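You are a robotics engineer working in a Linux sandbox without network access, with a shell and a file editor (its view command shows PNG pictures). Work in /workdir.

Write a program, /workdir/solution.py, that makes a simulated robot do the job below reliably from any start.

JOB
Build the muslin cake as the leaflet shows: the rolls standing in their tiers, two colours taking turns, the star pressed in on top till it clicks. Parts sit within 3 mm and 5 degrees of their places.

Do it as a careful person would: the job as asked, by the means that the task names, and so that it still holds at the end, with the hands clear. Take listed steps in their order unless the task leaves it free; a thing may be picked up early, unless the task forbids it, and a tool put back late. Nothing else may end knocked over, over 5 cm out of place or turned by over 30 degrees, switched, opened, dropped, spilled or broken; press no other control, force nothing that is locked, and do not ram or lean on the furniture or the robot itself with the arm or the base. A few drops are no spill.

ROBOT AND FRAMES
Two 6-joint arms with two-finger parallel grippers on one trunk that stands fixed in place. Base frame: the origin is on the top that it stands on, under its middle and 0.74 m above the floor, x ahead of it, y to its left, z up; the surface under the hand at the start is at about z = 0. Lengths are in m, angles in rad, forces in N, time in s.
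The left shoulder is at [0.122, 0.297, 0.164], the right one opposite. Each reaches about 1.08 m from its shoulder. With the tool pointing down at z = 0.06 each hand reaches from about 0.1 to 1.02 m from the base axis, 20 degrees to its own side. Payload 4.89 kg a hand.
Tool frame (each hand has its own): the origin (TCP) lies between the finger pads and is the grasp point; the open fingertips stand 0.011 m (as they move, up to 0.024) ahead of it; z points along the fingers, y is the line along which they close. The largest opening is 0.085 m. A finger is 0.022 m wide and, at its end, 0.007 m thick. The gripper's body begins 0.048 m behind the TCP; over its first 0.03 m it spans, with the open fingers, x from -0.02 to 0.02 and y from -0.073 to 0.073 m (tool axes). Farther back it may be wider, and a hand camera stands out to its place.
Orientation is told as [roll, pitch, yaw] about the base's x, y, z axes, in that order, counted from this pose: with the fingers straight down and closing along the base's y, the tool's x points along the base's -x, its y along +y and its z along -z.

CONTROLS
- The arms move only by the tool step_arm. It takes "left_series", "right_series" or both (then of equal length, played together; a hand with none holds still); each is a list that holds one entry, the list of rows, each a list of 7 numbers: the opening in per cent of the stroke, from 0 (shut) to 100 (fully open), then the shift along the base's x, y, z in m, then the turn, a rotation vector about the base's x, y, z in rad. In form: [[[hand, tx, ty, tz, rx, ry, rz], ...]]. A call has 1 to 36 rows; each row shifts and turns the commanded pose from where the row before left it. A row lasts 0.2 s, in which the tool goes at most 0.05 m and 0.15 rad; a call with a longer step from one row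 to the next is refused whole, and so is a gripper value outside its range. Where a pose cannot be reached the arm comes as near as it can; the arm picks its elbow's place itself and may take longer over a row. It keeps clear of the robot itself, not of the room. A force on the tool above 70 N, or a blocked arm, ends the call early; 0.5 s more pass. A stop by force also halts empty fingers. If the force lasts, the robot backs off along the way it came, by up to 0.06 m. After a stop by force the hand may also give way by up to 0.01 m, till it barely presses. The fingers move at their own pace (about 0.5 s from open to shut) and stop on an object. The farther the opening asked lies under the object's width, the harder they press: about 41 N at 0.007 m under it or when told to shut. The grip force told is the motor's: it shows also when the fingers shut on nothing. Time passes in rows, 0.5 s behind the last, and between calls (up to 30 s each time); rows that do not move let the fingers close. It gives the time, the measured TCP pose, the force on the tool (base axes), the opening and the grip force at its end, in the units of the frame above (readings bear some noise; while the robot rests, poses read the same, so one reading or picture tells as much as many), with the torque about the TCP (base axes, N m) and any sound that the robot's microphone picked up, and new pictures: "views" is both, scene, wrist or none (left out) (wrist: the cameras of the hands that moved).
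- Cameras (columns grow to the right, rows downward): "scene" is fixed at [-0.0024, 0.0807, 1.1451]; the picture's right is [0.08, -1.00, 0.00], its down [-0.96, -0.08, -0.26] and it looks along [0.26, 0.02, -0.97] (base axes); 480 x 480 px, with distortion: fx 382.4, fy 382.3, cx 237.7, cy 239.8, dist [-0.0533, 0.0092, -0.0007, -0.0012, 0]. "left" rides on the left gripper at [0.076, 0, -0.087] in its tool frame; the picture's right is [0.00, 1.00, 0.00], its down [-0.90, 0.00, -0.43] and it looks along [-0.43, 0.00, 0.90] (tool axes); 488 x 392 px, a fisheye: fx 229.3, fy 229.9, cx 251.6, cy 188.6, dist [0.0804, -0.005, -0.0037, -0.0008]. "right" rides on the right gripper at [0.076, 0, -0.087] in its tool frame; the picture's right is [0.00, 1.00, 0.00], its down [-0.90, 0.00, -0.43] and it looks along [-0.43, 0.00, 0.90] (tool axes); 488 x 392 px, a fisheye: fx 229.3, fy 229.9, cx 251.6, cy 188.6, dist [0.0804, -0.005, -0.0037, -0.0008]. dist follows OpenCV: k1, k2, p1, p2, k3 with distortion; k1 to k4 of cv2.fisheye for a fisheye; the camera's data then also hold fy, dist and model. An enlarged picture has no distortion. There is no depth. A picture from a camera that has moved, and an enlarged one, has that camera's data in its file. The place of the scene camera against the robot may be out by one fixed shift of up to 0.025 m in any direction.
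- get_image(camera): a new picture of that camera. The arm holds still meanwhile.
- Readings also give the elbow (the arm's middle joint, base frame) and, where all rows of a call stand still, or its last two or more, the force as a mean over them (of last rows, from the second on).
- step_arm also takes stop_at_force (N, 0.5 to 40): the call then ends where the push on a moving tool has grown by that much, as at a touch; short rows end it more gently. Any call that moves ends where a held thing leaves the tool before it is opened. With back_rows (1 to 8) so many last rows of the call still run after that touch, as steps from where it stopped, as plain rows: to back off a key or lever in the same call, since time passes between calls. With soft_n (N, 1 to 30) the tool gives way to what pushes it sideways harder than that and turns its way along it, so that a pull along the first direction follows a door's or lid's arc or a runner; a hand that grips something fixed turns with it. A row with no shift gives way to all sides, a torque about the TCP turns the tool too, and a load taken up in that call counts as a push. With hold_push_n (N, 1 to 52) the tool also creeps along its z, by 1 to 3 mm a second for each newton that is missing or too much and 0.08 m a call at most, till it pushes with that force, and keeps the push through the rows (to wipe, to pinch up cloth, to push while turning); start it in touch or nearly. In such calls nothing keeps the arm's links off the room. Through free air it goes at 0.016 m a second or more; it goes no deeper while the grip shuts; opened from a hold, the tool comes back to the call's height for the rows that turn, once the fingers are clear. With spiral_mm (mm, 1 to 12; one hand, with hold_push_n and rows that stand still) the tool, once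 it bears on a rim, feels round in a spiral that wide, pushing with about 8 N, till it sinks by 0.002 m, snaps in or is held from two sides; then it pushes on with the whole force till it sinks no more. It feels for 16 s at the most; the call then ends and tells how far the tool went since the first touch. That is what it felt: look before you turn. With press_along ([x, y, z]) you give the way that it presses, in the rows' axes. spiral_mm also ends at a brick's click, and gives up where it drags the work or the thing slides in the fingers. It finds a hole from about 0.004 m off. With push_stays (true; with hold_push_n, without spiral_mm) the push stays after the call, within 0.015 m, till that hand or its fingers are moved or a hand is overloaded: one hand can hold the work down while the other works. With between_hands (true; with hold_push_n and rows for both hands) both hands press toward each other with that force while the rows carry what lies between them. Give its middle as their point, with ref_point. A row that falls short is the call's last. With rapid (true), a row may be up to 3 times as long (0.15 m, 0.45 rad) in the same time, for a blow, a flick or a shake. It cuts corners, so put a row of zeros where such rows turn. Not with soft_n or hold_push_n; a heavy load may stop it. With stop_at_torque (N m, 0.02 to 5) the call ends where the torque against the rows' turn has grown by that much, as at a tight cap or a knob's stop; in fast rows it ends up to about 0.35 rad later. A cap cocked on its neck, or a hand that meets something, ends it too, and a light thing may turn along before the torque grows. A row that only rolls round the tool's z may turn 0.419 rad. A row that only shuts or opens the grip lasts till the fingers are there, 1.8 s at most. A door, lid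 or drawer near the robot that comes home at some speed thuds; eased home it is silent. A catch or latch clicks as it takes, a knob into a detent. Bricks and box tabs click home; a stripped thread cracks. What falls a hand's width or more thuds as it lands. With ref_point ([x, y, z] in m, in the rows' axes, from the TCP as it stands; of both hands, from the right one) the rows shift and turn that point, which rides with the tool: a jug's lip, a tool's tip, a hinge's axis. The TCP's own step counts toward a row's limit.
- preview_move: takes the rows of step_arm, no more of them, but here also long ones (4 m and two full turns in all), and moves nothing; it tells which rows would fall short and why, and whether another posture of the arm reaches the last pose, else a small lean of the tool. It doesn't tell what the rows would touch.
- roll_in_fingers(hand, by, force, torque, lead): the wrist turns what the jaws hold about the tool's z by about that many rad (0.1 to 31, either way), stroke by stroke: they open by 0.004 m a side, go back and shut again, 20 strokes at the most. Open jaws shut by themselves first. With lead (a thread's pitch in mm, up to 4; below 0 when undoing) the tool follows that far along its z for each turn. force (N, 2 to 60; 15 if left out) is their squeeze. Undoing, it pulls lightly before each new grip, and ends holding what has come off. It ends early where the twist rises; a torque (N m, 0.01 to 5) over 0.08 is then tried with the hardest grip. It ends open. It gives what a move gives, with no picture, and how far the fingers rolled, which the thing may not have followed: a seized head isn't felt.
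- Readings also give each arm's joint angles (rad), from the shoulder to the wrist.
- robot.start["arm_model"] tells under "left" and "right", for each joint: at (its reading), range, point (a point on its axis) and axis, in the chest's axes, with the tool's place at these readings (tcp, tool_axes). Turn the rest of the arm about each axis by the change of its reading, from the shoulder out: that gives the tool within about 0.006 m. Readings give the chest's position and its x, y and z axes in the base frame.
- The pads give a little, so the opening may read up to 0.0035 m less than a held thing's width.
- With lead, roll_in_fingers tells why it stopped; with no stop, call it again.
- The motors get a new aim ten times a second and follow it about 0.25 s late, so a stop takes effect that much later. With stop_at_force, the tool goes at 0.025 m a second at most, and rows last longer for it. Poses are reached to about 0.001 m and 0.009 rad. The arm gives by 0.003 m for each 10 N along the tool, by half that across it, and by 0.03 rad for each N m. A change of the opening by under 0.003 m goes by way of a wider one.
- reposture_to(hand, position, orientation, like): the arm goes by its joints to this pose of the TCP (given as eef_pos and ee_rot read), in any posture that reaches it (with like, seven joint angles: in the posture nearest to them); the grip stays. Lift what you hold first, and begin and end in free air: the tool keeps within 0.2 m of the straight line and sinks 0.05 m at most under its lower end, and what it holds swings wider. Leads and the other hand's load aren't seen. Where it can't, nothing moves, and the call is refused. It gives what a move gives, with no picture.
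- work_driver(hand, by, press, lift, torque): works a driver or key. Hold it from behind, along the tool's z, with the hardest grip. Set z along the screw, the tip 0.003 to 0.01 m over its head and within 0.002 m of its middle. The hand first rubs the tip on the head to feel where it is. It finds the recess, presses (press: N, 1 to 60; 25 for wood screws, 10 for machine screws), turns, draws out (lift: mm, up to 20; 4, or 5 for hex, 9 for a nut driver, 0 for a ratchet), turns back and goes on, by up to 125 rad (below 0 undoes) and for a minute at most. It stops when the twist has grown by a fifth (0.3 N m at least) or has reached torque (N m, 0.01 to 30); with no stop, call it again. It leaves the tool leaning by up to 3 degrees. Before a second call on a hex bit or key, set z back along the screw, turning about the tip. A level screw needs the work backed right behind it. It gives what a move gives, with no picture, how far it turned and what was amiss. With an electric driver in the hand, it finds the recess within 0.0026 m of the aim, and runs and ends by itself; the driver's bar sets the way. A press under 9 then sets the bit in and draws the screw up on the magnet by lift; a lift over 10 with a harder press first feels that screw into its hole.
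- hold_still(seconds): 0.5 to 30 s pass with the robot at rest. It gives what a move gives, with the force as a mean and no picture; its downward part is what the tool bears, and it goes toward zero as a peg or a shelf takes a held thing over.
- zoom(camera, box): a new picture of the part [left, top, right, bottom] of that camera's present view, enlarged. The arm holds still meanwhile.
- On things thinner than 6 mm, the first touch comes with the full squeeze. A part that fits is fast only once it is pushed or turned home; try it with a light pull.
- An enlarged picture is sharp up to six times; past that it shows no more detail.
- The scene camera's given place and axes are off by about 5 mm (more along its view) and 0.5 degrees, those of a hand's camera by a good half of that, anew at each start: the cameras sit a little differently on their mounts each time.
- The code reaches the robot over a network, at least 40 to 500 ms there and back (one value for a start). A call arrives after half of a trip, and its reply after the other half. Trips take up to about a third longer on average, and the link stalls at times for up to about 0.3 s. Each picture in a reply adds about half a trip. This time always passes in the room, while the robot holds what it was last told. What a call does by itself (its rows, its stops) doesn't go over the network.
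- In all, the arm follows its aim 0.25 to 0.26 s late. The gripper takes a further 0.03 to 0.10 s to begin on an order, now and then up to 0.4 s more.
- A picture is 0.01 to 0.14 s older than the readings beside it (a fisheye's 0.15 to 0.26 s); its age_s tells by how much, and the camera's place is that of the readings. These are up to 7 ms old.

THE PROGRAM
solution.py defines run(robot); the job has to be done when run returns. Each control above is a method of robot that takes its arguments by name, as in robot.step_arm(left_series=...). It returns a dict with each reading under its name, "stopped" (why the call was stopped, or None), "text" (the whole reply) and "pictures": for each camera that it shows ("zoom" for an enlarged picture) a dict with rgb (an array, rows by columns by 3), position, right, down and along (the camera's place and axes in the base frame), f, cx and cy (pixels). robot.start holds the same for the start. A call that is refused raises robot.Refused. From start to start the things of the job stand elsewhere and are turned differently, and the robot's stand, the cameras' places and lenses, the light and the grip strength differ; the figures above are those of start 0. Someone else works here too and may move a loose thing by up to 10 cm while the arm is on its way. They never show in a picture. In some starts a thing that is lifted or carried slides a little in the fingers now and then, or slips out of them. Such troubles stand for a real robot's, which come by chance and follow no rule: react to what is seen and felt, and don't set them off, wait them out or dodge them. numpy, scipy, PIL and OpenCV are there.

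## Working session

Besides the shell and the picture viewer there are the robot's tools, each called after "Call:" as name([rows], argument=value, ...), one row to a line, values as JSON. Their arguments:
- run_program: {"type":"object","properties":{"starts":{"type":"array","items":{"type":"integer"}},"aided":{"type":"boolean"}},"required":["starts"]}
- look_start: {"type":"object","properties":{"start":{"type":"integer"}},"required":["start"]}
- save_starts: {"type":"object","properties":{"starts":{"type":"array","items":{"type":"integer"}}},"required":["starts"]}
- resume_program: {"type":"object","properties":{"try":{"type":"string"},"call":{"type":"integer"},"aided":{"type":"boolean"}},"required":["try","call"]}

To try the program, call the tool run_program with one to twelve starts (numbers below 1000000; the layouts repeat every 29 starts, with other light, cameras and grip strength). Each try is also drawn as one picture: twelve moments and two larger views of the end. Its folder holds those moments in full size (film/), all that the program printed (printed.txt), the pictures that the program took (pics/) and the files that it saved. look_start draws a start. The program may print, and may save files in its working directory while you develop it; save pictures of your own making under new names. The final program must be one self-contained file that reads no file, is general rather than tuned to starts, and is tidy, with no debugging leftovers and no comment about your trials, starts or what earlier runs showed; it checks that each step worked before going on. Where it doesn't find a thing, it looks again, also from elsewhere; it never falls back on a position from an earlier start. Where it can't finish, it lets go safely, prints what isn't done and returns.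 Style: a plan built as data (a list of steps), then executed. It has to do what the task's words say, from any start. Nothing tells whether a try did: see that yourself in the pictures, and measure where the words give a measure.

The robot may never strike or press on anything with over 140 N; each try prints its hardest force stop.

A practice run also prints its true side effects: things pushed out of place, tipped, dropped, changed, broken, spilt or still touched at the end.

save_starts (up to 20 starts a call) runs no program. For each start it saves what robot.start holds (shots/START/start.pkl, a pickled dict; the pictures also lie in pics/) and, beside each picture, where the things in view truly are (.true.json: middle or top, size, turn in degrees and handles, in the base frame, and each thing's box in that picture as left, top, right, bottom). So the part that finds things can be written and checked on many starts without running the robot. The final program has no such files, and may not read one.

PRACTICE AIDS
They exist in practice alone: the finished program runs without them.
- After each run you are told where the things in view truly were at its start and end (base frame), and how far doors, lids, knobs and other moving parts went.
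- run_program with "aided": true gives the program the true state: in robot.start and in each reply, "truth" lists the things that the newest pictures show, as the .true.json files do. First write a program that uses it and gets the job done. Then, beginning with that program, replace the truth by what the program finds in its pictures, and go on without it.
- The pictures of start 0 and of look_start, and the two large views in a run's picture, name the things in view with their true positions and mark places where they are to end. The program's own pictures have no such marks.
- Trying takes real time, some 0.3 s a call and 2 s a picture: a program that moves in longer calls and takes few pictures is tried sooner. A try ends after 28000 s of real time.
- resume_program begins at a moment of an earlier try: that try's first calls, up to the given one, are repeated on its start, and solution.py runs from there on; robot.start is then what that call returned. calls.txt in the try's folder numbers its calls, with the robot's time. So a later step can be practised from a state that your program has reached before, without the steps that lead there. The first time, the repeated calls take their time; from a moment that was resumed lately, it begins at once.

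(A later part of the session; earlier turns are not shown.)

```bash
cd /workdir && cat src/00* src/10_*.py src/15_*.py src/20_*.py 2>/dev/null
```

```text
"""Builds the muslin cake of the leaflet with two arms and their hand cameras."""
import itertools
from collections import Counter, namedtuple
from dataclasses import dataclass, replace
from functools import cache, cached_property

import cv2
import numpy as np
from scipy.ndimage import map_coordinates
from scipy.optimize import least_squares, minimize
from scipy.spatial.transform import Rotation
from scipy.stats.qmc import Halton

# ----------------------------------------------------------------- geometry

UP = np.array([0.0, 0.0, 1.0])
FINGERS_DOWN = np.diag([-1.0, 1.0, -1.0])


class Setback(Exception):
    """Something did not go as meant; a new look at the place is due before the next try."""

    def __init__(self, reason, place=None):
        super().__init__(reason)
        self.place = place


def wrap(angle):
    return (angle + np.pi) % (2 * np.pi) - np.pi


def heading(angle):
    return np.array([np.cos(angle), np.sin(angle), 0.0])


def bearing(vector):
    return np.arctan2(vector[1], vector[0])


def apart(a, b):
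    """Distance in the plane of the table."""
    return np.hypot(a[0] - b[0], a[1] - b[1])


def turn(rotvec):
    return cv2.Rodrigues(np.asarray(rotvec, float))[0]


def turn_between(old, new):
    return Rotation.from_matrix(new @ old.T).as_rotvec()


def across(axis):
    """Two directions square to an axis and to each other."""
    first = np.cross([0.0, 1.0, 0.0] if abs(axis[2]) > 0.7 else UP, axis)
    first /= np.linalg.norm(first)
    return first, np.cross(axis, first)


def circle(centre, radius, axis=UP, count=90):
    angle = np.linspace(0, 2 * np.pi, count, endpoint=False)[:, None]
    u, v = across(axis)
    return centre + radius * (np.cos(angle) * u + np.sin(angle) * v)


class Pose(namedtuple("Pose", "p yaw lean", defaults=(0.0,))):
    """Tool pose: fingers down, leaned about the closing line, then turned about the vertical."""

    @property
    def axes(self):
        c, s, cl, sl = np.cos(self.yaw), np.sin(self.yaw), np.cos(self.lean), np.sin(self.lean)
        return np.array([[-c * cl, -s, -c * sl], [-s * cl, c, -s * sl], [sl, 0.0, -cl]])

    def shifted(self, by):
        return self._replace(p=self.p + by)

    def backed(self, by):
        return self.shifted(-by * self.axes[:, 2])

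    def at_height(self, z):
        return self._replace(p=np.array([self.p[0], self.p[1], z]))


def pose_with(local, world, yaw, lean=0.0):
    """The pose that brings a point of the tool frame to a point of the room."""
    return Pose(np.asarray(world) - Pose(0, yaw, lean).axes @ local, yaw, lean)


# ---------------------------------------------------------------- the robot

STROKE = 0.0853
CAMERA = np.array([0.076, 0.0, -0.087])
CAMERA_DIP = 0.445
UPPER_ARM, FOREARM, SIDESTEP, WRIST, HAND = 0.425, 0.392, 0.134, 0.1, 0.242


def fingertip(opening):
    """How far the fingertips stand ahead of the TCP."""
    return np.sqrt(0.0572 ** 2 - (opening / 2 - 0.005) ** 2) - 0.033


def balls(a, b, radius, count):
    """A rod as a row of balls (x, y, z, radius)."""
    a, b = np.asarray(a, float), np.asarray(b, float)
    return np.c_[a + np.linspace(0, 1, count)[:, None] * (b - a), np.full(count, radius)]


@cache
def hand_balls(opening):
    """Gripper and camera in the tool frame."""
    half, tip = opening / 2, fingertip(opening)
    rods = [balls([0, 0, -0.088], [0, 0, -0.14], 0.04, 3),
            balls([0.04, 0, -0.11], [0.082, 0, -0.1], 0.024, 3)]
    for s in (-1, 1):
        for x in (-0.0075, 0.0, 0.0075):
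            rods.append(balls([x, s * (half + 0.0035), tip - 0.0035],
                              [x, s * (half + 0.0035), tip - 0.034], 0.004, 4))
        for x in (-0.004, 0.004):
            rods.append(balls([x, s * (half + 0.0075), tip - 0.013],
                              [x, s * (half + 0.0075), tip - 0.034], 0.007, 3))
        rods.append(balls([0, s * (half + 0.014), tip - 0.05],
                          [0, s * (0.045 + half / 3), -0.068], 0.016, 3))
    return np.vstack(rods)


def carried(local, pose):
    return np.c_[pose.p + local[:, :3] @ pose.axes.T, local[:, 3]]


def ball_gap(a, b):
    distance = np.linalg.norm(a[:, None, :3] - b[None, :, :3], axis=2)
    return (distance - a[:, None, 3] - b[None, :, 3]).min()


def pillar_gap(a, pillars):
    """Least gap between balls and upright cylinders (x, y, radius, top)."""
    out = np.hypot(a[:, None, 0] - pillars[:, 0], a[:, None, 1] - pillars[:, 1]) - pillars[:, 2]
    over = a[:, None, 2] - pillars[:, 3]
    return (np.hypot(np.maximum(out, 0), np.maximum(over, 0)) - a[:, None, 3]).min()


MAST = np.vstack([balls([0, 0, 0.01], [0, 0, 0.1], 0.052, 4),
                  balls([0.045, 0, 0.11], [-0.11, 0, 0.11], 0.036, 6),
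                  balls([-0.01, 0, 0.14], [-0.28, 0, 1.0], 0.03, 24)])


class Kinematics:
    """One arm in its working posture: elbow up, hand beyond the wrist."""

    def __init__(self, start, name):
        self.side = 1.0 if name == "right" else -1.0
        self.base = np.add(start["chest position"], start["arm_model"][name]["point"][0])
        self.limits = np.array(start["arm_model"][name]["range"])
        self.column = balls(self.base * [1, 1, 0.1], self.base, 0.066, 4)

    def facing(self, p):
        """Bearing of the arm's plane when the wrist is over p."""
        offset = np.arcsin(SIDESTEP / max(apart(p, self.base), SIDESTEP))
        return bearing(p - self.base) - self.side * offset

    def facing_in(self, pose):
        return wrap(self.facing(pose.p - HAND * pose.axes[:, 2]))

    def shoulder(self, facing):
        """The shoulder's housing, which stands out sideways low over the table."""
        aside = self.side * heading(facing + np.pi / 2)
        return balls(self.base + 0.07 * aside, self.base + 0.15 * aside, 0.064, 3)

    def ahead(self, facing, reach, z):
        """The point that lies so far out along the arm's plane."""
        aside = self.side * SIDESTEP * heading(facing + np.pi / 2)
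        return self.base * [1, 1, 0] + reach * heading(facing) + aside + z * UP

    def links(self, pose):
        """Balls round the arm (near links, far links), or None where it cannot take the pose."""
        across, _, along = pose.axes.T
        last = pose.p - HAND * along
        if apart(last, self.base) < SIDESTEP + 0.03:
            return None
        facing = wrap(self.facing(last))
        out, aside = heading(facing), self.side * heading(facing + np.pi / 2)
        pitch = np.arctan2(-along @ out, -along[2])
        forward = np.cos(pitch) * out - np.sin(pitch) * UP
        wrist = last - WRIST * forward - 0.127 * aside
        r, h = (wrist - self.base) @ out, wrist[2] - self.base[2]
        bend = (r * r + h * h - UPPER_ARM ** 2 - FOREARM ** 2) / (2 * UPPER_ARM * FOREARM)
        if not -0.955 < bend < 0.96 or abs(along @ aside) > 0.9:
            return None
        bend = np.arccos(bend)
        lift = np.arctan2(r, h) - np.arctan2(FOREARM * np.sin(bend), UPPER_ARM + FOREARM * np.cos(bend))
        roll = np.arctan2(self.side * across @ np.cross(along, forward), -across @ forward)
        joints = np.array([self.side * facing, lift, bend, lift + bend - pitch, -roll])
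        low, high = self.limits[[0, 1, 3, 4, 6]].T
        if (joints < low + 0.08).any() or (joints > high - 0.08).any():
            return None
        elbow = self.base + UPPER_ARM * (np.sin(lift) * out + np.cos(lift) * UP)
        near = np.vstack([self.shoulder(facing), balls(self.base + 0.138 * aside, elbow + 0.138 * aside, 0.056, 9)[1:]])
        far = np.vstack([balls(wrist - 0.02 * aside, wrist + 0.127 * aside, 0.044, 4),
                         balls(last - 0.12 * forward, last, 0.044, 4),
                         balls(last - 0.02 * along, last + 0.1 * along, 0.044, 4),
                         balls(elbow + 0.15 * aside, elbow, 0.062, 4),
                         balls(elbow, wrist, 0.046, 9)[1:-1]])
        return near, far


# ---------------------------------------------------------------- the parts

Roll = namedtuple("Roll", "name radius height grip_depth")
Tray = namedtuple("Tray", "name radius height floor rim_in rim_out rim_top post post_top")
Star = namedtuple("Star", "name radius height middle notch thickness peg")

MUSLIN = Roll("muslin", 0.022, 0.075, 0.024)
CLOTH = Roll("face cloth", 0.0165, 0.058, 0.022)
SOCK = Roll("sock", 0.0135, 0.044, 0.017)
BOARD = Tray("board", 0.096, 0.118, 0.024, 0.0685, 0.0715, 0.056, 0.0225, 0.1)
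WIDE = Tray("wide tier", 0.0555, 0.0805, 0.004, 0.052, 0.055, 0.03, 0.017, 0.063)
NARROW = Tray("narrow tier", 0.0425, 0.05, 0.004, 0.0392, 0.0422, 0.024, 0.01, 0.05)
STAR = Star("star", 0.026, 0.079, 0.0536, 0.0135, 0.01, 0.013)

KIT = [(BOARD, "wood", 1), (WIDE, "wood", 1), (NARROW, "wood", 1), (STAR, "gold", 1),
       (MUSLIN, "blue", 3), (MUSLIN, "white", 3), (CLOTH, "yellow", 3), (CLOTH, "green", 3),
       (SOCK, "pink", 5)]


@dataclass(eq=False)
class Thing:
    """A part in the room: the middle of its foot and the way its axis points."""
    shape: tuple
    colour: str
    foot: np.ndarray
    axis: np.ndarray
    score: float = 0.0
    yaw: float = 0.0

    def __str__(self):
        return f"{self.colour} {self.shape.name}" if isinstance(self.shape, Roll) else self.shape.name

    def along(self, height):
        return self.foot + height * self.axis

    @property
    def middle(self):
        return self.along(self.shape.height / 2)

    @property
    def top(self):
        return self.along(self.shape.height)

    @property
    def upright(self):
        return self.axis[2] > 0.8

    def overlaps(self, other):
        return apart(self.middle, other.middle) < 0.8 * (self.shape.radius + other.shape.radius)

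    def drums(self):
        """The cylinders (radius, top) that it is made of, from its foot up."""
        shape = self.shape
        if isinstance(shape, Tray):
            return [(shape.radius, shape.floor), (shape.rim_out, shape.rim_top),
                    (shape.post, shape.post_top), (0.005, shape.height)]
        return [(shape.radius, shape.height)]

    def balls(self):
        """Its surface, roughly."""
        centres = np.vstack([circle(self.along(height), radius - 0.009, self.axis, 10)
                             for radius, top in self.drums()[:3] for height in (0.009, top - 0.009)])
        return np.c_[centres, np.full(len(centres), 0.01)]

    def seen_from(self, p, axes):
        """The same part in the frame that has this origin and these axes."""
        return replace(self, foot=(self.foot - p) @ axes, axis=self.axis @ axes)

    def pillars(self):
        """Upright cylinders (x, y, radius, top) that contain it."""
        shape = self.shape
        if self.upright:
            return [[*self.middle[:2], radius, self.foot[2] + top] for radius, top in self.drums()]
        points = [self.along(share * shape.height) for share in (0.2, 0.5, 0.8)]
        return [[x, y, shape.radius + 0.002, z + shape.radius] for x, y, z in points]


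# ----------------------------------------------------------------- pictures

# Hue angle, strength and spread of each colour in the plane of log colour ratios.
HUES = {"blue": (-2.21, 0.58, 0.35), "green": (2.64, 0.41, 0.4), "pink": (0.15, 0.45, 0.45),
        "yellow": (1.42, 1.0, 0.2), "gold": (1.34, 1.0, 0.2), "wood": (1.14, 0.5, 0.2)}


def blur(image, sigma):
    return cv2.GaussianBlur(image, (0, 0), sigma)


class View:
    """A picture with its camera. mount corrects the camera's place, tint its colour cast;
    the robot's balls and the parts given may hide what lies behind them."""

    def __init__(self, picture, mount=np.zeros(6), tint=np.ones(3), robot=(), parts=()):
        self.picture, self.tint, self.robot, self.parts = picture, tint, robot, parts
        self.rgb = picture["rgb"]
        given = np.column_stack([picture["right"], picture["down"], picture["along"]])
        self.centre = picture["position"] + given @ mount[:3]
        self.axes = given @ turn(mount[3:])
        self.focal = np.array([picture["f"], picture.get("fy", picture["f"])])
        self.middle = np.array([picture["cx"], picture["cy"]])
        self.fisheye = picture.get("model") == "fisheye"

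    def pixels(self, points):
        q = (np.asarray(points) - self.centre) @ self.axes
        if not self.fisheye:
            return self.middle + self.focal * q[..., :2] / np.maximum(q[..., 2:], 1e-3)
        r = np.hypot(q[..., 0], q[..., 1])[..., None] + 1e-9
        angle = np.minimum(np.arctan2(r, q[..., 2:]), 1.5)
        angle = angle * np.polyval([*self.picture["dist"][::-1], 1], angle * angle)
        return self.middle + self.focal * q[..., :2] * angle / r

    def sample(self, image, points):
        """The image's values where these points show; beyond its edge the edge goes on."""
        uv = self.pixels(points)
        return map_coordinates(image, [uv[..., 1], uv[..., 0]], order=1, mode="nearest")

    def metres_per_pixel(self, point):
        return np.linalg.norm(point - self.centre) / self.focal[0]

    @cached_property
    def depth(self):
        """How far each pixel sees before something hides the rest."""
        height, width = self.rgb.shape[:2]
        depth = np.full((height, width), 9.0, np.float32)
        if self.fisheye:
            v, u = np.mgrid[:height, :width]
            depth[np.hypot(u - self.middle[0], v - self.middle[1]) > 1.06 * self.focal[0]] = 0
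        lumps = []
        for *centre, radius in self.robot:
            ray = centre - self.centre
            distance = np.linalg.norm(ray)
            if ray @ self.axes[:, 2] > 0.2 * distance and distance > 1.3 * radius:
                radius = radius / np.sqrt(1 - (radius / distance) ** 2) + 0.002
                lumps.append((distance, circle(centre, radius, ray / distance, 14)))
        for part in self.parts:
            for radius, top in part.drums():
                outline = np.vstack([circle(part.along(height), radius, part.axis, 24) for height in (0, top)])
                lumps.append((np.linalg.norm(part.along(top) - self.centre) + 0.015, outline))
        for distance, outline in sorted(lumps, key=lambda lump: -lump[0]):
            cv2.fillConvexPoly(depth, cv2.convexHull(self.pixels(outline).round().astype(np.int32)), distance)
        return depth

    def sees(self, points):
        uv = self.pixels(points)
        depth = map_coordinates(self.depth, [uv[..., 1], uv[..., 0]], order=0)
        return depth > np.linalg.norm(points - self.centre, axis=-1)

    @cached_property
    def light(self):
        return np.log(self.rgb.astype(np.float32).mean(2) + 8)

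    @cached_property
    def warmth(self):
        return (self.rgb / self.tint).astype(np.float32) @ np.float32([1.0, 0.3, -1.0]) / 128

    @cached_property
    def chroma(self):
        """Hue angle and strength of each pixel."""
        r, g, b = np.moveaxis(np.log((self.rgb + 8.0) / self.tint).astype(np.float32), 2, 0)
        return np.arctan2((r + g) / 2 - b, r - g), np.hypot((r + g) / 2 - b, r - g)

    def likeness(self, colour):
        """How much each pixel shows this colour, from 0 to 1."""
        angle, strength = self.chroma
        if colour in HUES:
            hue, full, spread = HUES[colour]
            return np.clip(2.5 * strength / full - 0.7, 0, 1) * np.exp(-(wrap(angle - hue) / spread) ** 4)
        if colour == "white":
            plain = np.clip(2.5 - cv2.dilate(blur(strength, 1), np.ones((2, 2))) / 0.1, 0, 1)
            pale = np.clip((cv2.erode(self.light, np.ones((3, 3))) - 4.2) / 0.3, 0, 1)
            texture = blur(abs(blur(self.light, 0.6) - blur(self.light, 1.5)), 1.5)
            grain = np.percentile(texture, 25)
            return plain * pale * np.clip((texture - 1.5 * grain) / (2 * grain + 0.008), 0, 1)
        if colour == "rim":
            ridge = cv2.morphologyEx(self.light, cv2.MORPH_TOPHAT, np.ones((5, 5)))
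            return np.clip(2 - strength / 0.25, 0, 1) * np.clip(ridge / 0.12, 0, 1)
        if colour == "print":
            return np.clip(blur(self.light, 1.2) - blur(self.light, 4), -0.1, 0.1) * 10
        return np.maximum(np.clip(strength / 0.15 - 1, 0, 1), np.clip(4.6 - self.light, 0, 0.3) / 0.3)

    def colour_at(self, points):
        """Which of the rolls' colours these points show."""
        r, g, b = (np.log((np.median(self.sample(self.rgb[..., c], points)) + 8.0) / self.tint[c]) for c in range(3))
        shade = complex(r - g, (r + g) / 2 - b)
        shades = {name: HUES[name][1] * np.exp(1j * HUES[name][0]) for name in ("blue", "green", "pink", "yellow")}
        shades["white"] = 0
        return min(shades, key=lambda name: abs(shades[name] - shade))
```

```bash
cd /workdir && cat src/30_*.py src/40_*.py
```

```text
# ------------------------------------------------ finding things on the table

CELL = 0.0025
LEAFLET_WIDTH, LEAFLET_LENGTH, LEAFLET_SLOPE = 0.42, 0.3, np.radians(60)


def table_tint(views):
    """The colour cast of one camera, taken from the grey table."""
    x, y = np.mgrid[0.0:0.55:0.01, -0.7:0.9:0.01]
    points = np.stack([x, y, 0 * x], -1).reshape(-1, 3)
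    shades = np.vstack([np.column_stack([view.sample(view.rgb[..., c], points[view.sees(points)]) + 8.0
                                         for c in range(3)]) for view in views])
    return np.median(shades / shades.mean(1, keepdims=True), axis=0)


class Scan:
    """Several pictures laid over each other on level planes above a part of the table."""

    def __init__(self, views, low, high):
        self.views = views
        cells = 4 * np.ceil(np.subtract(high, low)[:2] / (4 * CELL)).astype(int)
        self.x, self.y = np.reshape(low[:2], (2, 1, 1)) + CELL * np.indices(cells)
        self.images, self.planes = {}, {}

    def unfold(self, colour, grid):
        """Each view's likeness over a flat grid of points, with the weight that it deserves."""
        coarse = cv2.resize(grid, None, fx=0.25, fy=0.25, interpolation=cv2.INTER_AREA)
        for view in self.views:
            if (view, colour) not in self.images:
                self.images[view, colour] = view.likeness(colour).astype(np.float32)
            uv, distance = (cv2.resize(values.astype(np.float32), grid.shape[1::-1])
                            for values in (view.pixels(coarse), np.linalg.norm(coarse - view.centre, axis=-1)))
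            nearness = np.minimum(0.4 / distance, 1)
            weight = (cv2.remap(view.depth, uv, None, cv2.INTER_NEAREST) > distance) * nearness ** 2 * nearness
            yield cv2.remap(self.images[view, colour], uv, None, cv2.INTER_LINEAR), weight

    def level(self, z):
        return np.stack([self.x, self.y, np.full_like(self.x, z)], -1)

    def plane(self, colour, z, slack=1):
        """How well the views agree that this colour lies at this height."""
        if (colour, z) not in self.planes:
            total, weights = 0.0, 0.08
            for image, weight in self.unfold(colour, self.level(z)):
                total = total + weight * cv2.dilate(image, np.ones((slack, slack)))
                weights = weights + weight
            self.planes[colour, z] = (total / weights) ** 2
        return self.planes[colour, z]

    def covers(self, point):
        """Whether the views could have shown a part at this point."""
        inside = (self.x.min() + 0.025 < point[0] < self.x.max() - 0.025
                  and self.y.min() + 0.025 < point[1] < self.y.max() - 0.025)
        return inside and sum(view.sees(point[None])[0] for view in self.views) >= 2

    @staticmethod
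    def match(plane, outside, band=0.008, around=1.0):
        """Mean within a shape less the mean in a band round it; outside(x, y) is the distance from its edge."""
        distance = outside(*np.mgrid[-34:35, -34:35] * CELL)
        inner, outer = distance < 0, (distance > 0.003) & (distance < 0.003 + band)
        return cv2.filter2D(plane, -1, inner / inner.sum() - around * outer / outer.sum())

    def disc(self, colour, z, radius, around=1.0):
        return self.match(self.plane(colour, z), lambda x, y: np.hypot(x, y) - radius, around=around)

    def bar(self, colour, z, length, width):
        """The best match of a bar at any bearing, and that bearing."""
        angles = np.linspace(0, np.pi, 18, endpoint=False)
        scores = np.array([self.match(self.plane(colour, z), lambda x, y, a=a: np.maximum(
            abs(x * np.cos(a) + y * np.sin(a)) - length / 2,
            abs(y * np.cos(a) - x * np.sin(a)) - width / 2)) for a in angles])
        return scores.max(0), angles[scores.argmax(0)]

    def peaks(self, score, least):
        best = (score >= cv2.dilate(score, np.ones((9, 9)))) & (score > least)
        return [((i, j), np.array([self.x[i, j], self.y[i, j], 0.0])) for i, j in np.argwhere(best)]

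    def rolls(self, shape, colour):
        score = self.disc(colour, shape.height, shape.radius - 0.002)
        found = [Thing(shape, colour, p, UP, score[at]) for at, p in self.peaks(score, 0.2)]
        score, angle = self.bar(colour, 1.4 * shape.radius, shape.height - 0.003, 1.6 * shape.radius)
        for at, p in self.peaks(score, 0.25):
            axis = heading(angle[at])
            found.append(Thing(shape, colour, p + shape.radius * UP - shape.height / 2 * axis, axis, score[at] - 0.08))
        return found

    def trays(self, shape, colour):
        rim = self.match(self.plane("rim", shape.rim_top, slack=2),
                         lambda x, y: abs(np.hypot(x, y) - shape.rim_in - 0.0015) - 0.002, 0.005)
        post = self.disc(colour, shape.post_top - 0.006, shape.post, around=0.0)
        score = 1.6 * np.sqrt(np.maximum(rim, 0) * np.maximum(post, 0))
        return [Thing(shape, colour, p, UP, score[at]) for at, p in self.peaks(score, 0.25)]

    def stars(self, shape, colour):
        score, angle = self.bar(colour, shape.middle + 0.006, 1.7 * shape.radius, 1.2 * shape.thickness)
        return [Thing(shape, colour, p, UP, score[at], angle[at]) for at, p in self.peaks(score, 0.2)]

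    def claims(self):
        """Everything that looks like a part, the likeliest first."""
        finders = {Roll: self.rolls, Tray: self.trays, Star: self.stars}
        claims = [thing for shape, colour, _ in KIT for thing in finders[type(shape)](shape, colour)]
        busy = self.plane("clutter", 0.01)
        for claim in claims:
            distance = np.hypot(self.x - claim.middle[0], self.y - claim.middle[1]) - claim.shape.radius
            claim.score -= 0.7 * max(busy[(distance > 0.01) & (distance < 0.035)].mean() - 0.15, 0)
        return sorted((claim for claim in claims if claim.score > 0.15), key=lambda claim: -claim.score)

    def clutter(self):
        """Low pillars over whatever is not bare table."""
        cells = self.level(0.01)[2::5, 2::5][cv2.blur(self.plane("clutter", 0.01), (5, 5))[2::5, 2::5] > 0.4]
        return np.c_[cells[:, :2], np.tile([0.009, 0.04], (len(cells), 1))]

    def leaflets(self):
        """Where printed sheets lean: the middle of each one's lower edge."""
        up, y = np.mgrid[0.005:0.195:0.004, -1.2:1.198:0.004]
        edges, profiles = np.arange(0.4, 0.72, 0.005), []
        for edge in edges:
            grid = np.stack([edge + up * np.cos(LEAFLET_SLOPE), y, up * np.sin(LEAFLET_SLOPE)], -1)
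            image, weight = np.array(list(self.unfold("print", grid))).transpose(1, 0, 2, 3)
            agreement = (image * weight).sum(0) ** 2 - ((image * weight) ** 2).sum(0)
            profiles.append((agreement / (weight.sum(0) ** 2 - (weight ** 2).sum(0) + 0.05)).mean(0))
        score = cv2.blur(np.array(profiles), (int(0.95 * LEAFLET_WIDTH / 0.004), 1))
        found = []
        while score.max() > 0.06:
            i, j = np.unravel_index(score.argmax(), score.shape)
            found.append(np.array([edges[i], y[0, j], score[i, j]]))
            score[:, abs(y[0] - y[0, j]) < LEAFLET_WIDTH] = 0
        return found


# --------------------------------------------------- measuring in close views

PITCH = 0.0041
GOOD_SPIRAL = 0.5


def find_spiral(view, shape, near, axis=UP, reach=0.01):
    """The middle of a roll's wound end, in the plane through near, and how clearly it shows."""
    step = 0.0005
    size, spare = int((shape.radius - 0.003) / step), int(reach / step)
    u, v = across(axis)
    a, b = np.mgrid[-size - spare:size + spare + 1, -size - spare:size + spare + 1] * step
    grid = near + a[..., None] * u + b[..., None] * v
    image = view.sample(view.light, grid)
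    image = np.clip(image - blur(image, 0.4 * PITCH / step), -0.4, 0.4) * view.sees(grid)
    a, b = np.mgrid[-size:size + 1, -size:size + 1] * step
    r = np.hypot(a, b)
    weight = ((r > 0.002) & (r < size * step)) / np.maximum(r, 0.005)
    weight /= weight.sum()

    def swept(values, kernel):
        return cv2.matchTemplate(values.astype(np.float32), kernel.astype(np.float32), cv2.TM_CCORR)

    phases = [2 * np.pi * r / PITCH + hand * np.arctan2(b, a) for hand in (1, -1)]
    wave = np.max([np.hypot(swept(image, weight * np.cos(phase)), swept(image, weight * np.sin(phase)))
                   for phase in phases], axis=0)
    score = wave / np.sqrt(swept(image ** 2, weight) / 2 + 1e-5)
    i, j = 1 + np.array(np.unravel_index(score[1:-1, 1:-1].argmax(), np.subtract(score.shape, 2)))
    fine = [np.clip((c - a) / (4 * b - 2 * a - 2 * c + 1e-9), -1, 1)
            for a, b, c in (score[i - 1:i + 2, j], score[i, j - 1:j + 2])]
    return near + step * ((i - spare + fine[0]) * u + (j - spare + fine[1]) * v), score[i, j]


def fit_roll(view, roll, reach):
    """The roll whose top shows near that of the one given, with the same axis; or None."""
    top, score = find_spiral(view, roll.shape, roll.top, roll.axis, reach)
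    if score < GOOD_SPIRAL or view.colour_at(circle(top, 0.6 * roll.shape.radius, roll.axis)) != roll.colour:
        return None
    return replace(roll, foot=roll.foot + top - roll.top, score=score)


def fit_lying_roll(view, roll):
    """A roll that lies near the one given with an end towards the camera; or None."""
    shape, towards = roll.shape, bearing(view.centre - roll.middle)
    middle = roll.middle * [1, 1, 0] + shape.radius * UP

    def end_at(angle, near, reach):
        point, score = find_spiral(view, shape, near, heading(angle), reach)
        ray = point - view.centre
        return score, angle, view.centre + ray * (shape.radius - view.centre[2]) / ray[2]

    def best(tries):
        return max(tries, key=lambda found: found[0])

    score, angle, end = best(end_at(angle, middle + (shape.height / 2 + depth) * heading(angle), 0.03)
                             for angle in towards + np.linspace(-0.8, 0.8, 9) for depth in (-0.018, 0, 0.018))
    for spread in (0.3, 0.1):
        score, angle, end = best([end_at(angle + change, end, 0.003) for change in np.linspace(-spread, spread, 9)])
    if score < GOOD_SPIRAL - 0.1 or view.colour_at(circle(end, 0.6 * shape.radius, heading(angle))) != roll.colour:
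        return None
    return replace(roll, foot=end - shape.height * heading(angle), axis=heading(angle), score=score)


def tray_outline(tray):
    """Points on the edges of a tray's rim and post, their outward directions, and which edge each lies on."""
    shape, outward = tray.shape, circle(np.zeros(3), 1.0, tray.axis)
    rings = [(shape.rim_out, shape.rim_top), (shape.rim_in, shape.rim_top), (shape.post, shape.post_top)]
    points = np.vstack([tray.along(height) + radius * outward for radius, height in rings])
    return points, np.tile(outward, (3, 1)), np.repeat(np.arange(3), len(outward))


def edge_contrast(view, points, outward, edge, width):
    """How strongly each point lies on its edge: the rim is paler, the post warmer than what borders it."""
    def fall(image):
        return view.sample(image, points - width * outward) - view.sample(image, points + width * outward)

    return np.where(edge == 2, fall(view.warmth), np.where(edge == 0, 1, -1) * fall(view.light))


def tray_edges(view, tray, reach):
    """Where the edges show within reach of the tray's outline: the outline's indices and the points."""
    points, outward, edge = tray_outline(tray)
    steps = np.linspace(-reach, reach, 41)[:, None, None]
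    contrast = blur(edge_contrast(view, points + steps * outward, outward, edge, 0.0005), 0.7)
    best = contrast.argmax(0)
    good = (contrast.max(0) > 0.04) & (best > 0) & (best < len(steps) - 1) & view.sees(points)
    return np.flatnonzero(good), (points + steps[best, 0] * outward)[good]


def edge_misses(view, tray, indices, pixels):
    """How far, in pixels, the tray's outline passes from the edges found."""
    points, outward, _ = tray_outline(tray)
    here = view.pixels(points[indices])
    tangent = view.pixels((points + 1e-4 * np.cross(tray.axis, outward))[indices]) - here
    miss = pixels - here
    return (miss[:, 0] * tangent[:, 1] - miss[:, 1] * tangent[:, 0]) / np.linalg.norm(tangent, axis=1)


def fit_tray(view, tray, reach, loose=False):
    """The tray that shows near the one given, or None. If loose, its height and tilt are fitted too."""
    u, v = across(tray.axis)
    points, outward, edge = (values[::2] for values in tray_outline(tray))
    shifts = np.array([a * u + b * v for a, b in itertools.product(np.arange(-reach, reach + 1e-4, 0.0012), repeat=2)])
    moved = points + shifts[:, None]
    contrast = np.clip(edge_contrast(view, moved, outward, edge, 0.0014), -0.2, 0.2) * view.sees(moved)
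    tray = replace(tray, foot=tray.foot + shifts[contrast.sum(1).argmax()])

    def changed(by):
        rise, *tilt = by[2:] if loose else (0, 0, 0)
        axis = turn(tilt[0] * u + tilt[1] * v) @ tray.axis
        return replace(tray, foot=tray.foot + by[0] * u + by[1] * v + rise * tray.axis, axis=axis)

    scale = view.metres_per_pixel(tray.top)
    for window in (0.003, 0.002, 0.0012):
        indices, found = tray_edges(view, tray, window)
        if len(indices) < 30:
            return None
        pixels = view.pixels(found)
        fit = least_squares(lambda by: edge_misses(view, changed(by), indices, pixels), np.zeros(5 if loose else 2),
                            loss="cauchy", f_scale=0.2 * window / scale, x_scale=1e-3)
        tray = changed(fit.x)
    points, _, edge = tray_outline(tray)
    close = np.bincount(edge[indices[abs(fit.fun) * scale < 0.0008]], minlength=3)
    seen = np.bincount(edge[view.sees(points)], minlength=3)
    score = close.sum() / seen.sum()
    return replace(tray, score=score) if score > 0.45 and close[2] > 0.4 * seen[2] else None


def fit_mount(views, tray):
    """How a camera sits on its hand, from views of one tray; and the median miss in pixels."""
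    sights = []
    for view in views:
        found = fit_tray(view, tray, 0.018, loose=True)
        if found:
            indices, points = tray_edges(view, found, 0.001)
            sights.append((view.picture, indices, view.pixels(points)))
    if len(sights) < 3:
        return np.zeros(6), np.inf

    def misses(values):
        moved = replace(tray, foot=tray.foot + [*values[6:], 0])
        return np.concatenate([edge_misses(View(picture, values[:6]), moved, indices, pixels)
                               for picture, indices, pixels in sights] + [100 * values[:6]])

    values = least_squares(misses, np.zeros(8), x_scale=1e-3).x
    fit = least_squares(misses, values, loss="cauchy", f_scale=0.5, x_scale=1e-3)
    return fit.x[:6], np.median(abs(fit.fun))


def star_faces(star):
    """The corners of the two faces of the star's plate."""
    angle = np.arange(10)[:, None] * np.pi / 5
    normal = heading(star.yaw + np.pi / 2)
    corners = star.along(STAR.middle) + np.tile([[STAR.radius], [STAR.notch]], (5, 1)) * (
        np.cos(angle) * star.axis + np.sin(angle) * np.cross(normal, star.axis))
    return corners + STAR.thickness / 2 * normal, corners - STAR.thickness / 2 * normal


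def star_mask(view, star):
    front, back = ((view.pixels(face) * 16).round().astype(np.int32) for face in star_faces(star))
    mask = np.zeros(view.rgb.shape[:2], np.uint8)
    for polygon in [front, back] + [np.array([front[i], front[i - 1], back[i - 1], back[i]]) for i in range(10)]:
        cv2.fillPoly(mask, [polygon], 1, shift=4)
    return mask.astype(bool)


def fit_star(views, star):
    """The standing star that shows near the one given in views from two sides, or None."""
    golds = [view.likeness("gold") for view in views]
    gains = [np.where(view.depth > np.linalg.norm(star.top - view.centre), 2 * gold - 1, 0)
             for view, gold in zip(views, golds)]

    def changed(by):
        return replace(star, foot=star.foot + by[:3] / 1000, yaw=star.yaw + by[3] / 25)

    def misfit(by):
        return -sum(gain[star_mask(view, changed(by))].sum() for view, gain in zip(views, gains))

    guesses = itertools.product(range(-12, 13, 6), range(-12, 13, 6), (0, 15), np.linspace(-39, 39, 8, endpoint=False))
    by = min(map(np.array, guesses), key=misfit)
    for size in (4.0, 2.0, 0.7):
        simplex = by + size * np.eye(5, 4, -1)
        by = minimize(misfit, by, method="Nelder-Mead", options=dict(initial_simplex=simplex, xatol=0.03, fatol=3)).x
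    star, scores = changed(by), []
    for view, gold in zip(views, golds):
        mask = star_mask(view, star)
        border = cv2.dilate(mask.astype(np.uint8), np.ones((19, 19))).astype(bool) & ~mask
        scores.append(gold[mask].mean() - gold[border].mean() if mask.any() else 0.0)
    return replace(star, score=np.mean(scores)) if np.mean(scores) > 0.65 else None
```

```bash
cd /workdir && cat src/50_*.py src/60_*.py
```

```text
# ------------------------------------------------------------------- moving

ROW_SHIFT, ROW_TURN, MOST_ROWS = 0.04, 0.14, 36
TUCKED = 0.3
TOUCH = 3.0


def eased(rows):
    """Shares of a way, row by row, with a gentle start and end."""
    if rows <= 1:
        return np.ones(1)
    steps = np.r_[0.4, np.ones(int(np.ceil(max(rows - 1.4, 0)))), 0.7, 0.3]
    return np.cumsum(steps) / steps.sum()


def straight(a, b, pace=ROW_SHIFT):
    """Poses row by row from a to b."""
    swing, tip = wrap(b.yaw - a.yaw), b.lean - a.lean
    rows = max(np.linalg.norm(b.p - a.p) / pace, np.hypot(swing, tip) / ROW_TURN)
    return [Pose(a.p + s * (b.p - a.p), a.yaw + s * swing, a.lean + s * tip) for s in eased(rows)]


class Arm(Kinematics):
    """Moves one arm and reads its sensors."""

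    def __init__(self, robot, name):
        super().__init__(robot.start, name)
        self.robot, self.name = robot, name
        self.lens = robot.start["pictures"][name]
        self.mount, self.tint = np.zeros(6), np.ones(3)
        self.opening = STROKE
        self.load = None
        self.read(robot.start)
        self.aim_p, self.aim_axes = self.p, self.axes

    def read(self, reply):
        self.reply = reply
        self.p = np.array(reply[self.name + "_eef_pos"])
        self.axes = Rotation.from_euler("xyz", reply[self.name + "_ee_rot"]).as_matrix() @ FINGERS_DOWN
        self.width = reply[self.name + "_width"]
        self.force = np.array(reply[self.name + "_force"])

    @property
    def held(self):
        """The part in the hand, as it stands in the room."""
        return replace(self.load, foot=self.p + self.axes @ self.load.foot, axis=self.axes @ self.load.axis)

    @property
    def pose(self):
        across, closing, along = self.aim_axes.T
        return Pose(self.aim_p, np.arctan2(-closing[0], closing[1]), np.arctan2(across[2], -along[2]))

    def rows(self, poses):
        p, axes, rows = self.aim_p, self.aim_axes, []
        for pose in poses:
            row = [100 * self.opening / STROKE, *(pose.p - p), *turn_between(axes, pose.axes)]
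            rows.append([float(value) for value in row])
            p, axes = pose.p, pose.axes
        return {self.name + "_series": [rows]}

    def follow(self, poses, **options):
        """Goes through the poses; tells whether it came to the last one."""
        for first in range(0, len(poses), MOST_ROWS):
            part = poses[first:first + MOST_ROWS]
            self.read(self.robot.step_arm(**self.rows(part), **options))
            self.aim_p, self.aim_axes = part[-1].p, part[-1].axes
            astray = (self.reply["stopped"] or np.linalg.norm(self.p - self.aim_p) > 0.0035
                      or np.linalg.norm(turn_between(self.axes, self.aim_axes)) > 0.03)
            if astray:
                self.aim_p, self.aim_axes = self.p, self.axes
            if self.load and self.width < self.opening + 0.002:
                lost, self.load = self.held, None
                raise Setback(f"the {lost} slipped out of the fingers", lost.foot)
            if astray:
                return False
        return True

    def go(self, pose, pace=ROW_SHIFT, **options):
        """Moves straight to a pose; tells whether it came there."""
        for _ in range(3):
            if self.follow(straight(self.pose, pose, pace), **options):
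                return True
            if self.reply["stopped"]:
                break
        return False

    def feel(self, pose):
        """Moves straight to a pose, unless it touches something on the way."""
        return self.go(pose, 0.005, stop_at_force=TOUCH)

    def settle(self, pose, point, tolerance=0.0004):
        """Corrects the aim till a point of the tool is where this pose puts it. Gives the correction."""
        for _ in range(4):
            miss = pose.p + pose.axes @ point - self.p - self.axes @ point
            if np.hypot(*miss[:2]) < tolerance:
                break
            self.follow([self.pose.shifted(miss * [0.9, 0.9, 0])])
        return (self.aim_p - pose.p) * [1, 1, 0]

    def set_opening(self, opening):
        self.opening = round(float(np.clip(opening, 0, STROKE)), 4)
        self.follow([self.pose])

    def allowed(self, poses):
        """Asks the robot whether it would follow this way."""
        picks = np.unique(np.linspace(0, len(poses) - 1, MOST_ROWS).round().astype(int))
        try:
            reply = self.robot.preview_move(**self.rows([poses[i] for i in picks]))
        except self.robot.Refused:
            return True
        return "short" not in reply["text"]

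    def swing(self, a, b):
        """Poses row by row from a to b: a straight line, but round the arm's own foot."""
        ends = []
        for pose in (a, b):
            facing = self.facing_in(pose)
            angle = facing + wrap(bearing(pose.p - self.base) - facing)
            ends.append([angle, apart(pose.p, self.base), pose.p[2],
                         facing + wrap(pose.yaw - facing) - angle, pose.lean])
        s = np.linspace(0, 1, 60)
        angle, radius, z, yaw, lean = np.linspace(*ends, len(s)).T
        arc = np.clip(abs(angle[-1] - angle[0]), 1e-4, 2.5)
        chord = np.sin(arc) / (np.sin((1 - s) * arc) / radius[0] + np.sin(s * arc) / radius[-1])
        radius = np.maximum(chord, np.minimum(radius, TUCKED))
        way = np.c_[self.base[0] + radius * np.cos(angle), self.base[1] + radius * np.sin(angle), z,
                    yaw + angle, lean]
        step = np.diff(way, axis=0)
        time = np.r_[0, np.cumsum(1e-6 + np.maximum(np.linalg.norm(step[:, :3], axis=1) / ROW_SHIFT,
                                                    np.linalg.norm(step[:, 3:], axis=1) / ROW_TURN))]
        rows = np.column_stack([np.interp(eased(time[-1]) * time[-1], time, column) for column in way.T])
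        return [Pose(row[:3], row[3], row[4]) for row in rows]

    def camera(self):
        """The view that the camera would have now, without taking a picture."""
        along, right = self.axes @ turn([0, -CAMERA_DIP, 0])[:, 2], self.axes[:, 1]
        return dict(self.lens, position=self.p + self.axes @ CAMERA, right=right, along=along,
                    down=np.cross(along, right))

    def picture(self, points=None):
        """A new picture: the whole view, or an enlarged one that takes in these points."""
        if points is None:
            return self.robot.get_image(camera=self.name)["pictures"][self.name]
        uv = View(self.camera(), self.mount).pixels(points).reshape(-1, 2)
        size = np.array(self.lens["rgb"].shape[1::-1])
        half = int(np.clip(np.ptp(uv, axis=0).max() / 2, 41, size.min() / 2 - 1))
        u, v = np.clip((uv.min(0) + uv.max(0)) / 2, half, size - half).astype(int).tolist()
        return self.robot.zoom(camera=self.name, box=[u - half, v - half, u + half, v + half])["pictures"]["zoom"]

    def station(self, outward, reach, z, roll=0.0, lean=0.0):
        """A pose told from the arm's own foot, alike for both arms in the mirror."""
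        facing = -self.side * outward
        return Pose(self.ahead(facing, reach, z), facing - self.side * roll, lean)

    def body(self, pose):
        """All of the arm's balls."""
        return np.vstack([self.column, carried(hand_balls(self.opening), pose), *(self.links(pose) or ())])


# ------------------------------------------------------------------ the room

PARKINGS = [(1.6, 0.42, 0.42), (2.5, 0.28, 0.5), (0.8, 0.26, 0.52), (0.0, 0.24, 0.55)]
WIDE_BERTH, NARROW_BERTH, LINK_BERTH = 0.022, 0.0015, 0.023


class Clearance:
    """Tells how much room one arm has to spare in a pose, with the other standing as given."""

    def __init__(self, room, arm, parking=None, without=None):
        other = room.other(arm)
        self.room, self.arm = room, arm
        self.other = other.body(parking or other.pose)
        pillars = [pillar for thing in room.loose + room.cake if thing is not without for pillar in thing.pillars()]
        self.pillars = np.vstack([np.reshape(pillars, (-1, 4)), room.clutter])
        self.span = room.span(arm)

    def room_gap(self, body):
        x, y, z, radius = body.T
        low, high = body.min(0) - 0.16, body.max(0) + 0.16
        near = self.pillars[((self.pillars[:, :2] > low[:2]) & (self.pillars[:, :2] < high[:2])).all(1)
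                            & (self.pillars[:, 3] > low[2])]
        gaps = [(self.room.wall - x - radius).min(), pillar_gap(body, near) if len(near) else 1.0]
        for edge, middle, _ in self.room.leaflets:
            face = z * np.cos(LEAFLET_SLOPE) - (x - edge) * np.sin(LEAFLET_SLOPE)
            sides = abs(y - middle) - LEAFLET_WIDTH / 2 - 0.005
            gaps.append((np.max([face, sides, z - LEAFLET_LENGTH * np.sin(LEAFLET_SLOPE)], 0) - radius).min() - 0.006)
        return min(gaps)

    def __call__(self, pose, opening=STROKE, berth=WIDE_BERTH, load=None):
        """The least of all gaps, less what each should be; load is given as balls in the tool frame."""
        links = self.arm.links(pose)
        if links is None or not self.span[0] <= self.arm.facing_in(pose) <= self.span[1]:
            return -1.0
        hand = carried(hand_balls(opening), pose)
        lowest = (hand[:, 2] - hand[:, 3]).min()
        if load is not None:
            hand = np.vstack([hand, carried(load, pose)])
        moving = np.vstack([hand, links[1]])
        return min(lowest - 0.002, self.room_gap(hand) - berth, self.room_gap(np.vstack(links)[3:]) - LINK_BERTH,
                   ball_gap(hand, links[0]) - 0.022, ball_gap(hand, self.arm.column) - 0.015,
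                   ball_gap(moving, MAST) - 0.005, ball_gap(moving, self.other[:4]) - 0.02,
                   ball_gap(np.vstack([moving, links[0]]), self.other[4:]) - 0.045)


class Room:
    """What is known to stand where, and the ways of the arms through it."""

    def __init__(self, robot):
        self.arms = [Arm(robot, "left"), Arm(robot, "right")]
        self.loose, self.cake, self.leaflets = [], [], []
        self.clutter = np.zeros((0, 4))
        self.wall = max(0.66, *(arm.p[0] + 0.07 for arm in self.arms))

    def other(self, arm):
        return self.arms[arm is self.arms[0]]

    def span(self, arm):
        """The bearings between which an arm can turn without its shoulder meeting a tall part."""
        pillars = np.array([pillar for thing in self.loose + self.cake for pillar in thing.pillars()] + [[9, 9, 0, 0]])
        pillars = pillars[pillars[:, 3] > MUSLIN.height + 0.002]
        ends = [-np.pi, np.pi]
        for end, step in enumerate((-0.03, 0.03)) if len(pillars) else ():
            facing = arm.facing_in(arm.pose)
            least = min(LINK_BERTH, pillar_gap(arm.shoulder(facing), pillars) - 0.0005)
            while abs(facing) < np.pi and pillar_gap(arm.shoulder(facing + step), pillars) > least:
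                facing += step
            ends[end] = facing + step / 3
        return ends

    def view(self, arm, picture, without=None):
        robot = np.vstack([MAST] + [each.body(each.pose) for each in self.arms])
        parts = self.cake + [each.held for each in self.arms if each.load and each.load is not without]
        return View(picture, arm.mount, arm.tint, robot, [part for part in parts if part is not without])

    def look(self, arm):
        return self.view(arm, arm.picture())

    def zoom(self, arm, centre, radius, without=None):
        """An enlarged view of a ball of the room; the part to be measured is not taken to hide anything."""
        outline = circle(centre, radius, View(arm.camera()).axes[:, 2], 12)
        return self.view(arm, arm.picture(outline), without)

    def ways(self, arm, goal):
        """Free ways to a pose, the plainest first: up, across and down, if need be with a detour."""
        clearance, start = Clearance(self, arm), arm.pose
        load = arm.load.balls() if arm.load else None

        def free(poses, berth, least=0.0):
            halves = [Pose((a.p + b.p) / 2, a.yaw + wrap(b.yaw - a.yaw) / 2, (a.lean + b.lean) / 2)
                      for a, b in zip(poses, poses[1:])]
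            return all(clearance(pose, arm.opening, berth, load) >= least for pose in poses + halves)

        least = min(0.0, *(clearance(pose, arm.opening, NARROW_BERTH, load) - 0.002 for pose in (start, goal)))
        for stops in self.routes(arm, start, goal):
            up, down = straight(start, stops[0]), straight(stops[-1], goal)
            if free(up, NARROW_BERTH, least) and free(down, NARROW_BERTH, least):
                over = [pose for a, b in zip(stops, stops[1:]) for pose in arm.swing(a, b)]
                if free(over, WIDE_BERTH, max(least, -0.01)):
                    yield (up if abs(stops[0].p[2] - start.p[2]) > 1e-3 else []) + over + (
                        down if abs(stops[-1].p[2] - goal.p[2]) > 1e-3 else [])

    @staticmethod
    def routes(arm, start, goal):
        """The corners of ways to try: level ones, then ones by way of points spread over the arm's range."""
        high = max(start.p[2], goal.p[2])
        for z in np.arange(high, max(high + 0.01, 0.46), 0.03):
            yield [start.at_height(z), goal.at_height(z)]
        first, last = (-arm.side * arm.facing_in(pose) for pose in (start, goal))
        for share, reach, z, rise, fall in Halton(5, scramble=False).random(60)[1:]:
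            via = arm.station(first + share * (last - first), 0.26 + 0.3 * reach, 0.24 + 0.24 * z)
            yield [start.at_height(start.p[2] + rise * (via.p[2] - start.p[2])), via,
                   goal.at_height(goal.p[2] + fall * (via.p[2] - goal.p[2]))]

    def travel(self, arm, goal):
        for _ in range(3):
            way = next((way for way in itertools.islice(self.ways(arm, goal), 12) if arm.allowed(way)), None)
            if way is None:
                raise Setback(f"the {arm.name} arm has no free way")
            if arm.follow(way):
                return
            if arm.reply["stopped"]:
                raise Setback(f"the {arm.name} arm was stopped: {arm.reply['stopped']}", arm.p)
            if np.linalg.norm(arm.p - goal.p) < 0.01:
                return
        raise Setback(f"the {arm.name} arm falls short")

    def parkings(self, arm):
        """Where an arm may wait, the best place first."""
        low, high = sorted(-arm.side * np.array(self.span(arm)))
        return [arm.station(np.clip(outward, low + 0.05, high - 0.05), reach, z) for outward, reach, z in PARKINGS]

    def park(self, arm, parking=None):
        parking = parking or self.parkings(arm)[0]
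        if np.linalg.norm(arm.pose.p - parking.p) > 0.02:
            self.travel(arm, parking)

    def make_way(self, arm, parking):
        """Parks the other arm as given."""
        other = self.other(arm)
        if np.linalg.norm(other.pose.p - parking.p) > 0.02 and not next(self.ways(other, parking), None):
            self.park(arm)
        self.park(other, parking)

    def free_spots(self, thing):
        """Places where a part could be set down, the nearest and roomiest first."""
        clearance = Clearance(self, self.arms[0], without=thing)
        ys = [part.foot[1] for part in self.loose + self.cake]
        spots = []
        for x, y in itertools.product(np.arange(0.14, 0.52, 0.03), np.arange(min(*ys, -0.3), max(*ys, 0.3), 0.03)):
            gap = clearance.room_gap(np.array([[x, y, 0.01, thing.shape.radius]]))
            if gap > 0.03 and apart((x, y), self.cake[0].foot) > BOARD.radius + 0.07:
                spots.append((apart((x, y), thing.middle) - 4 * min(gap, 0.07), x, y))
        return [np.array([x, y, 0.0]) for _, x, y in sorted(spots)]
```

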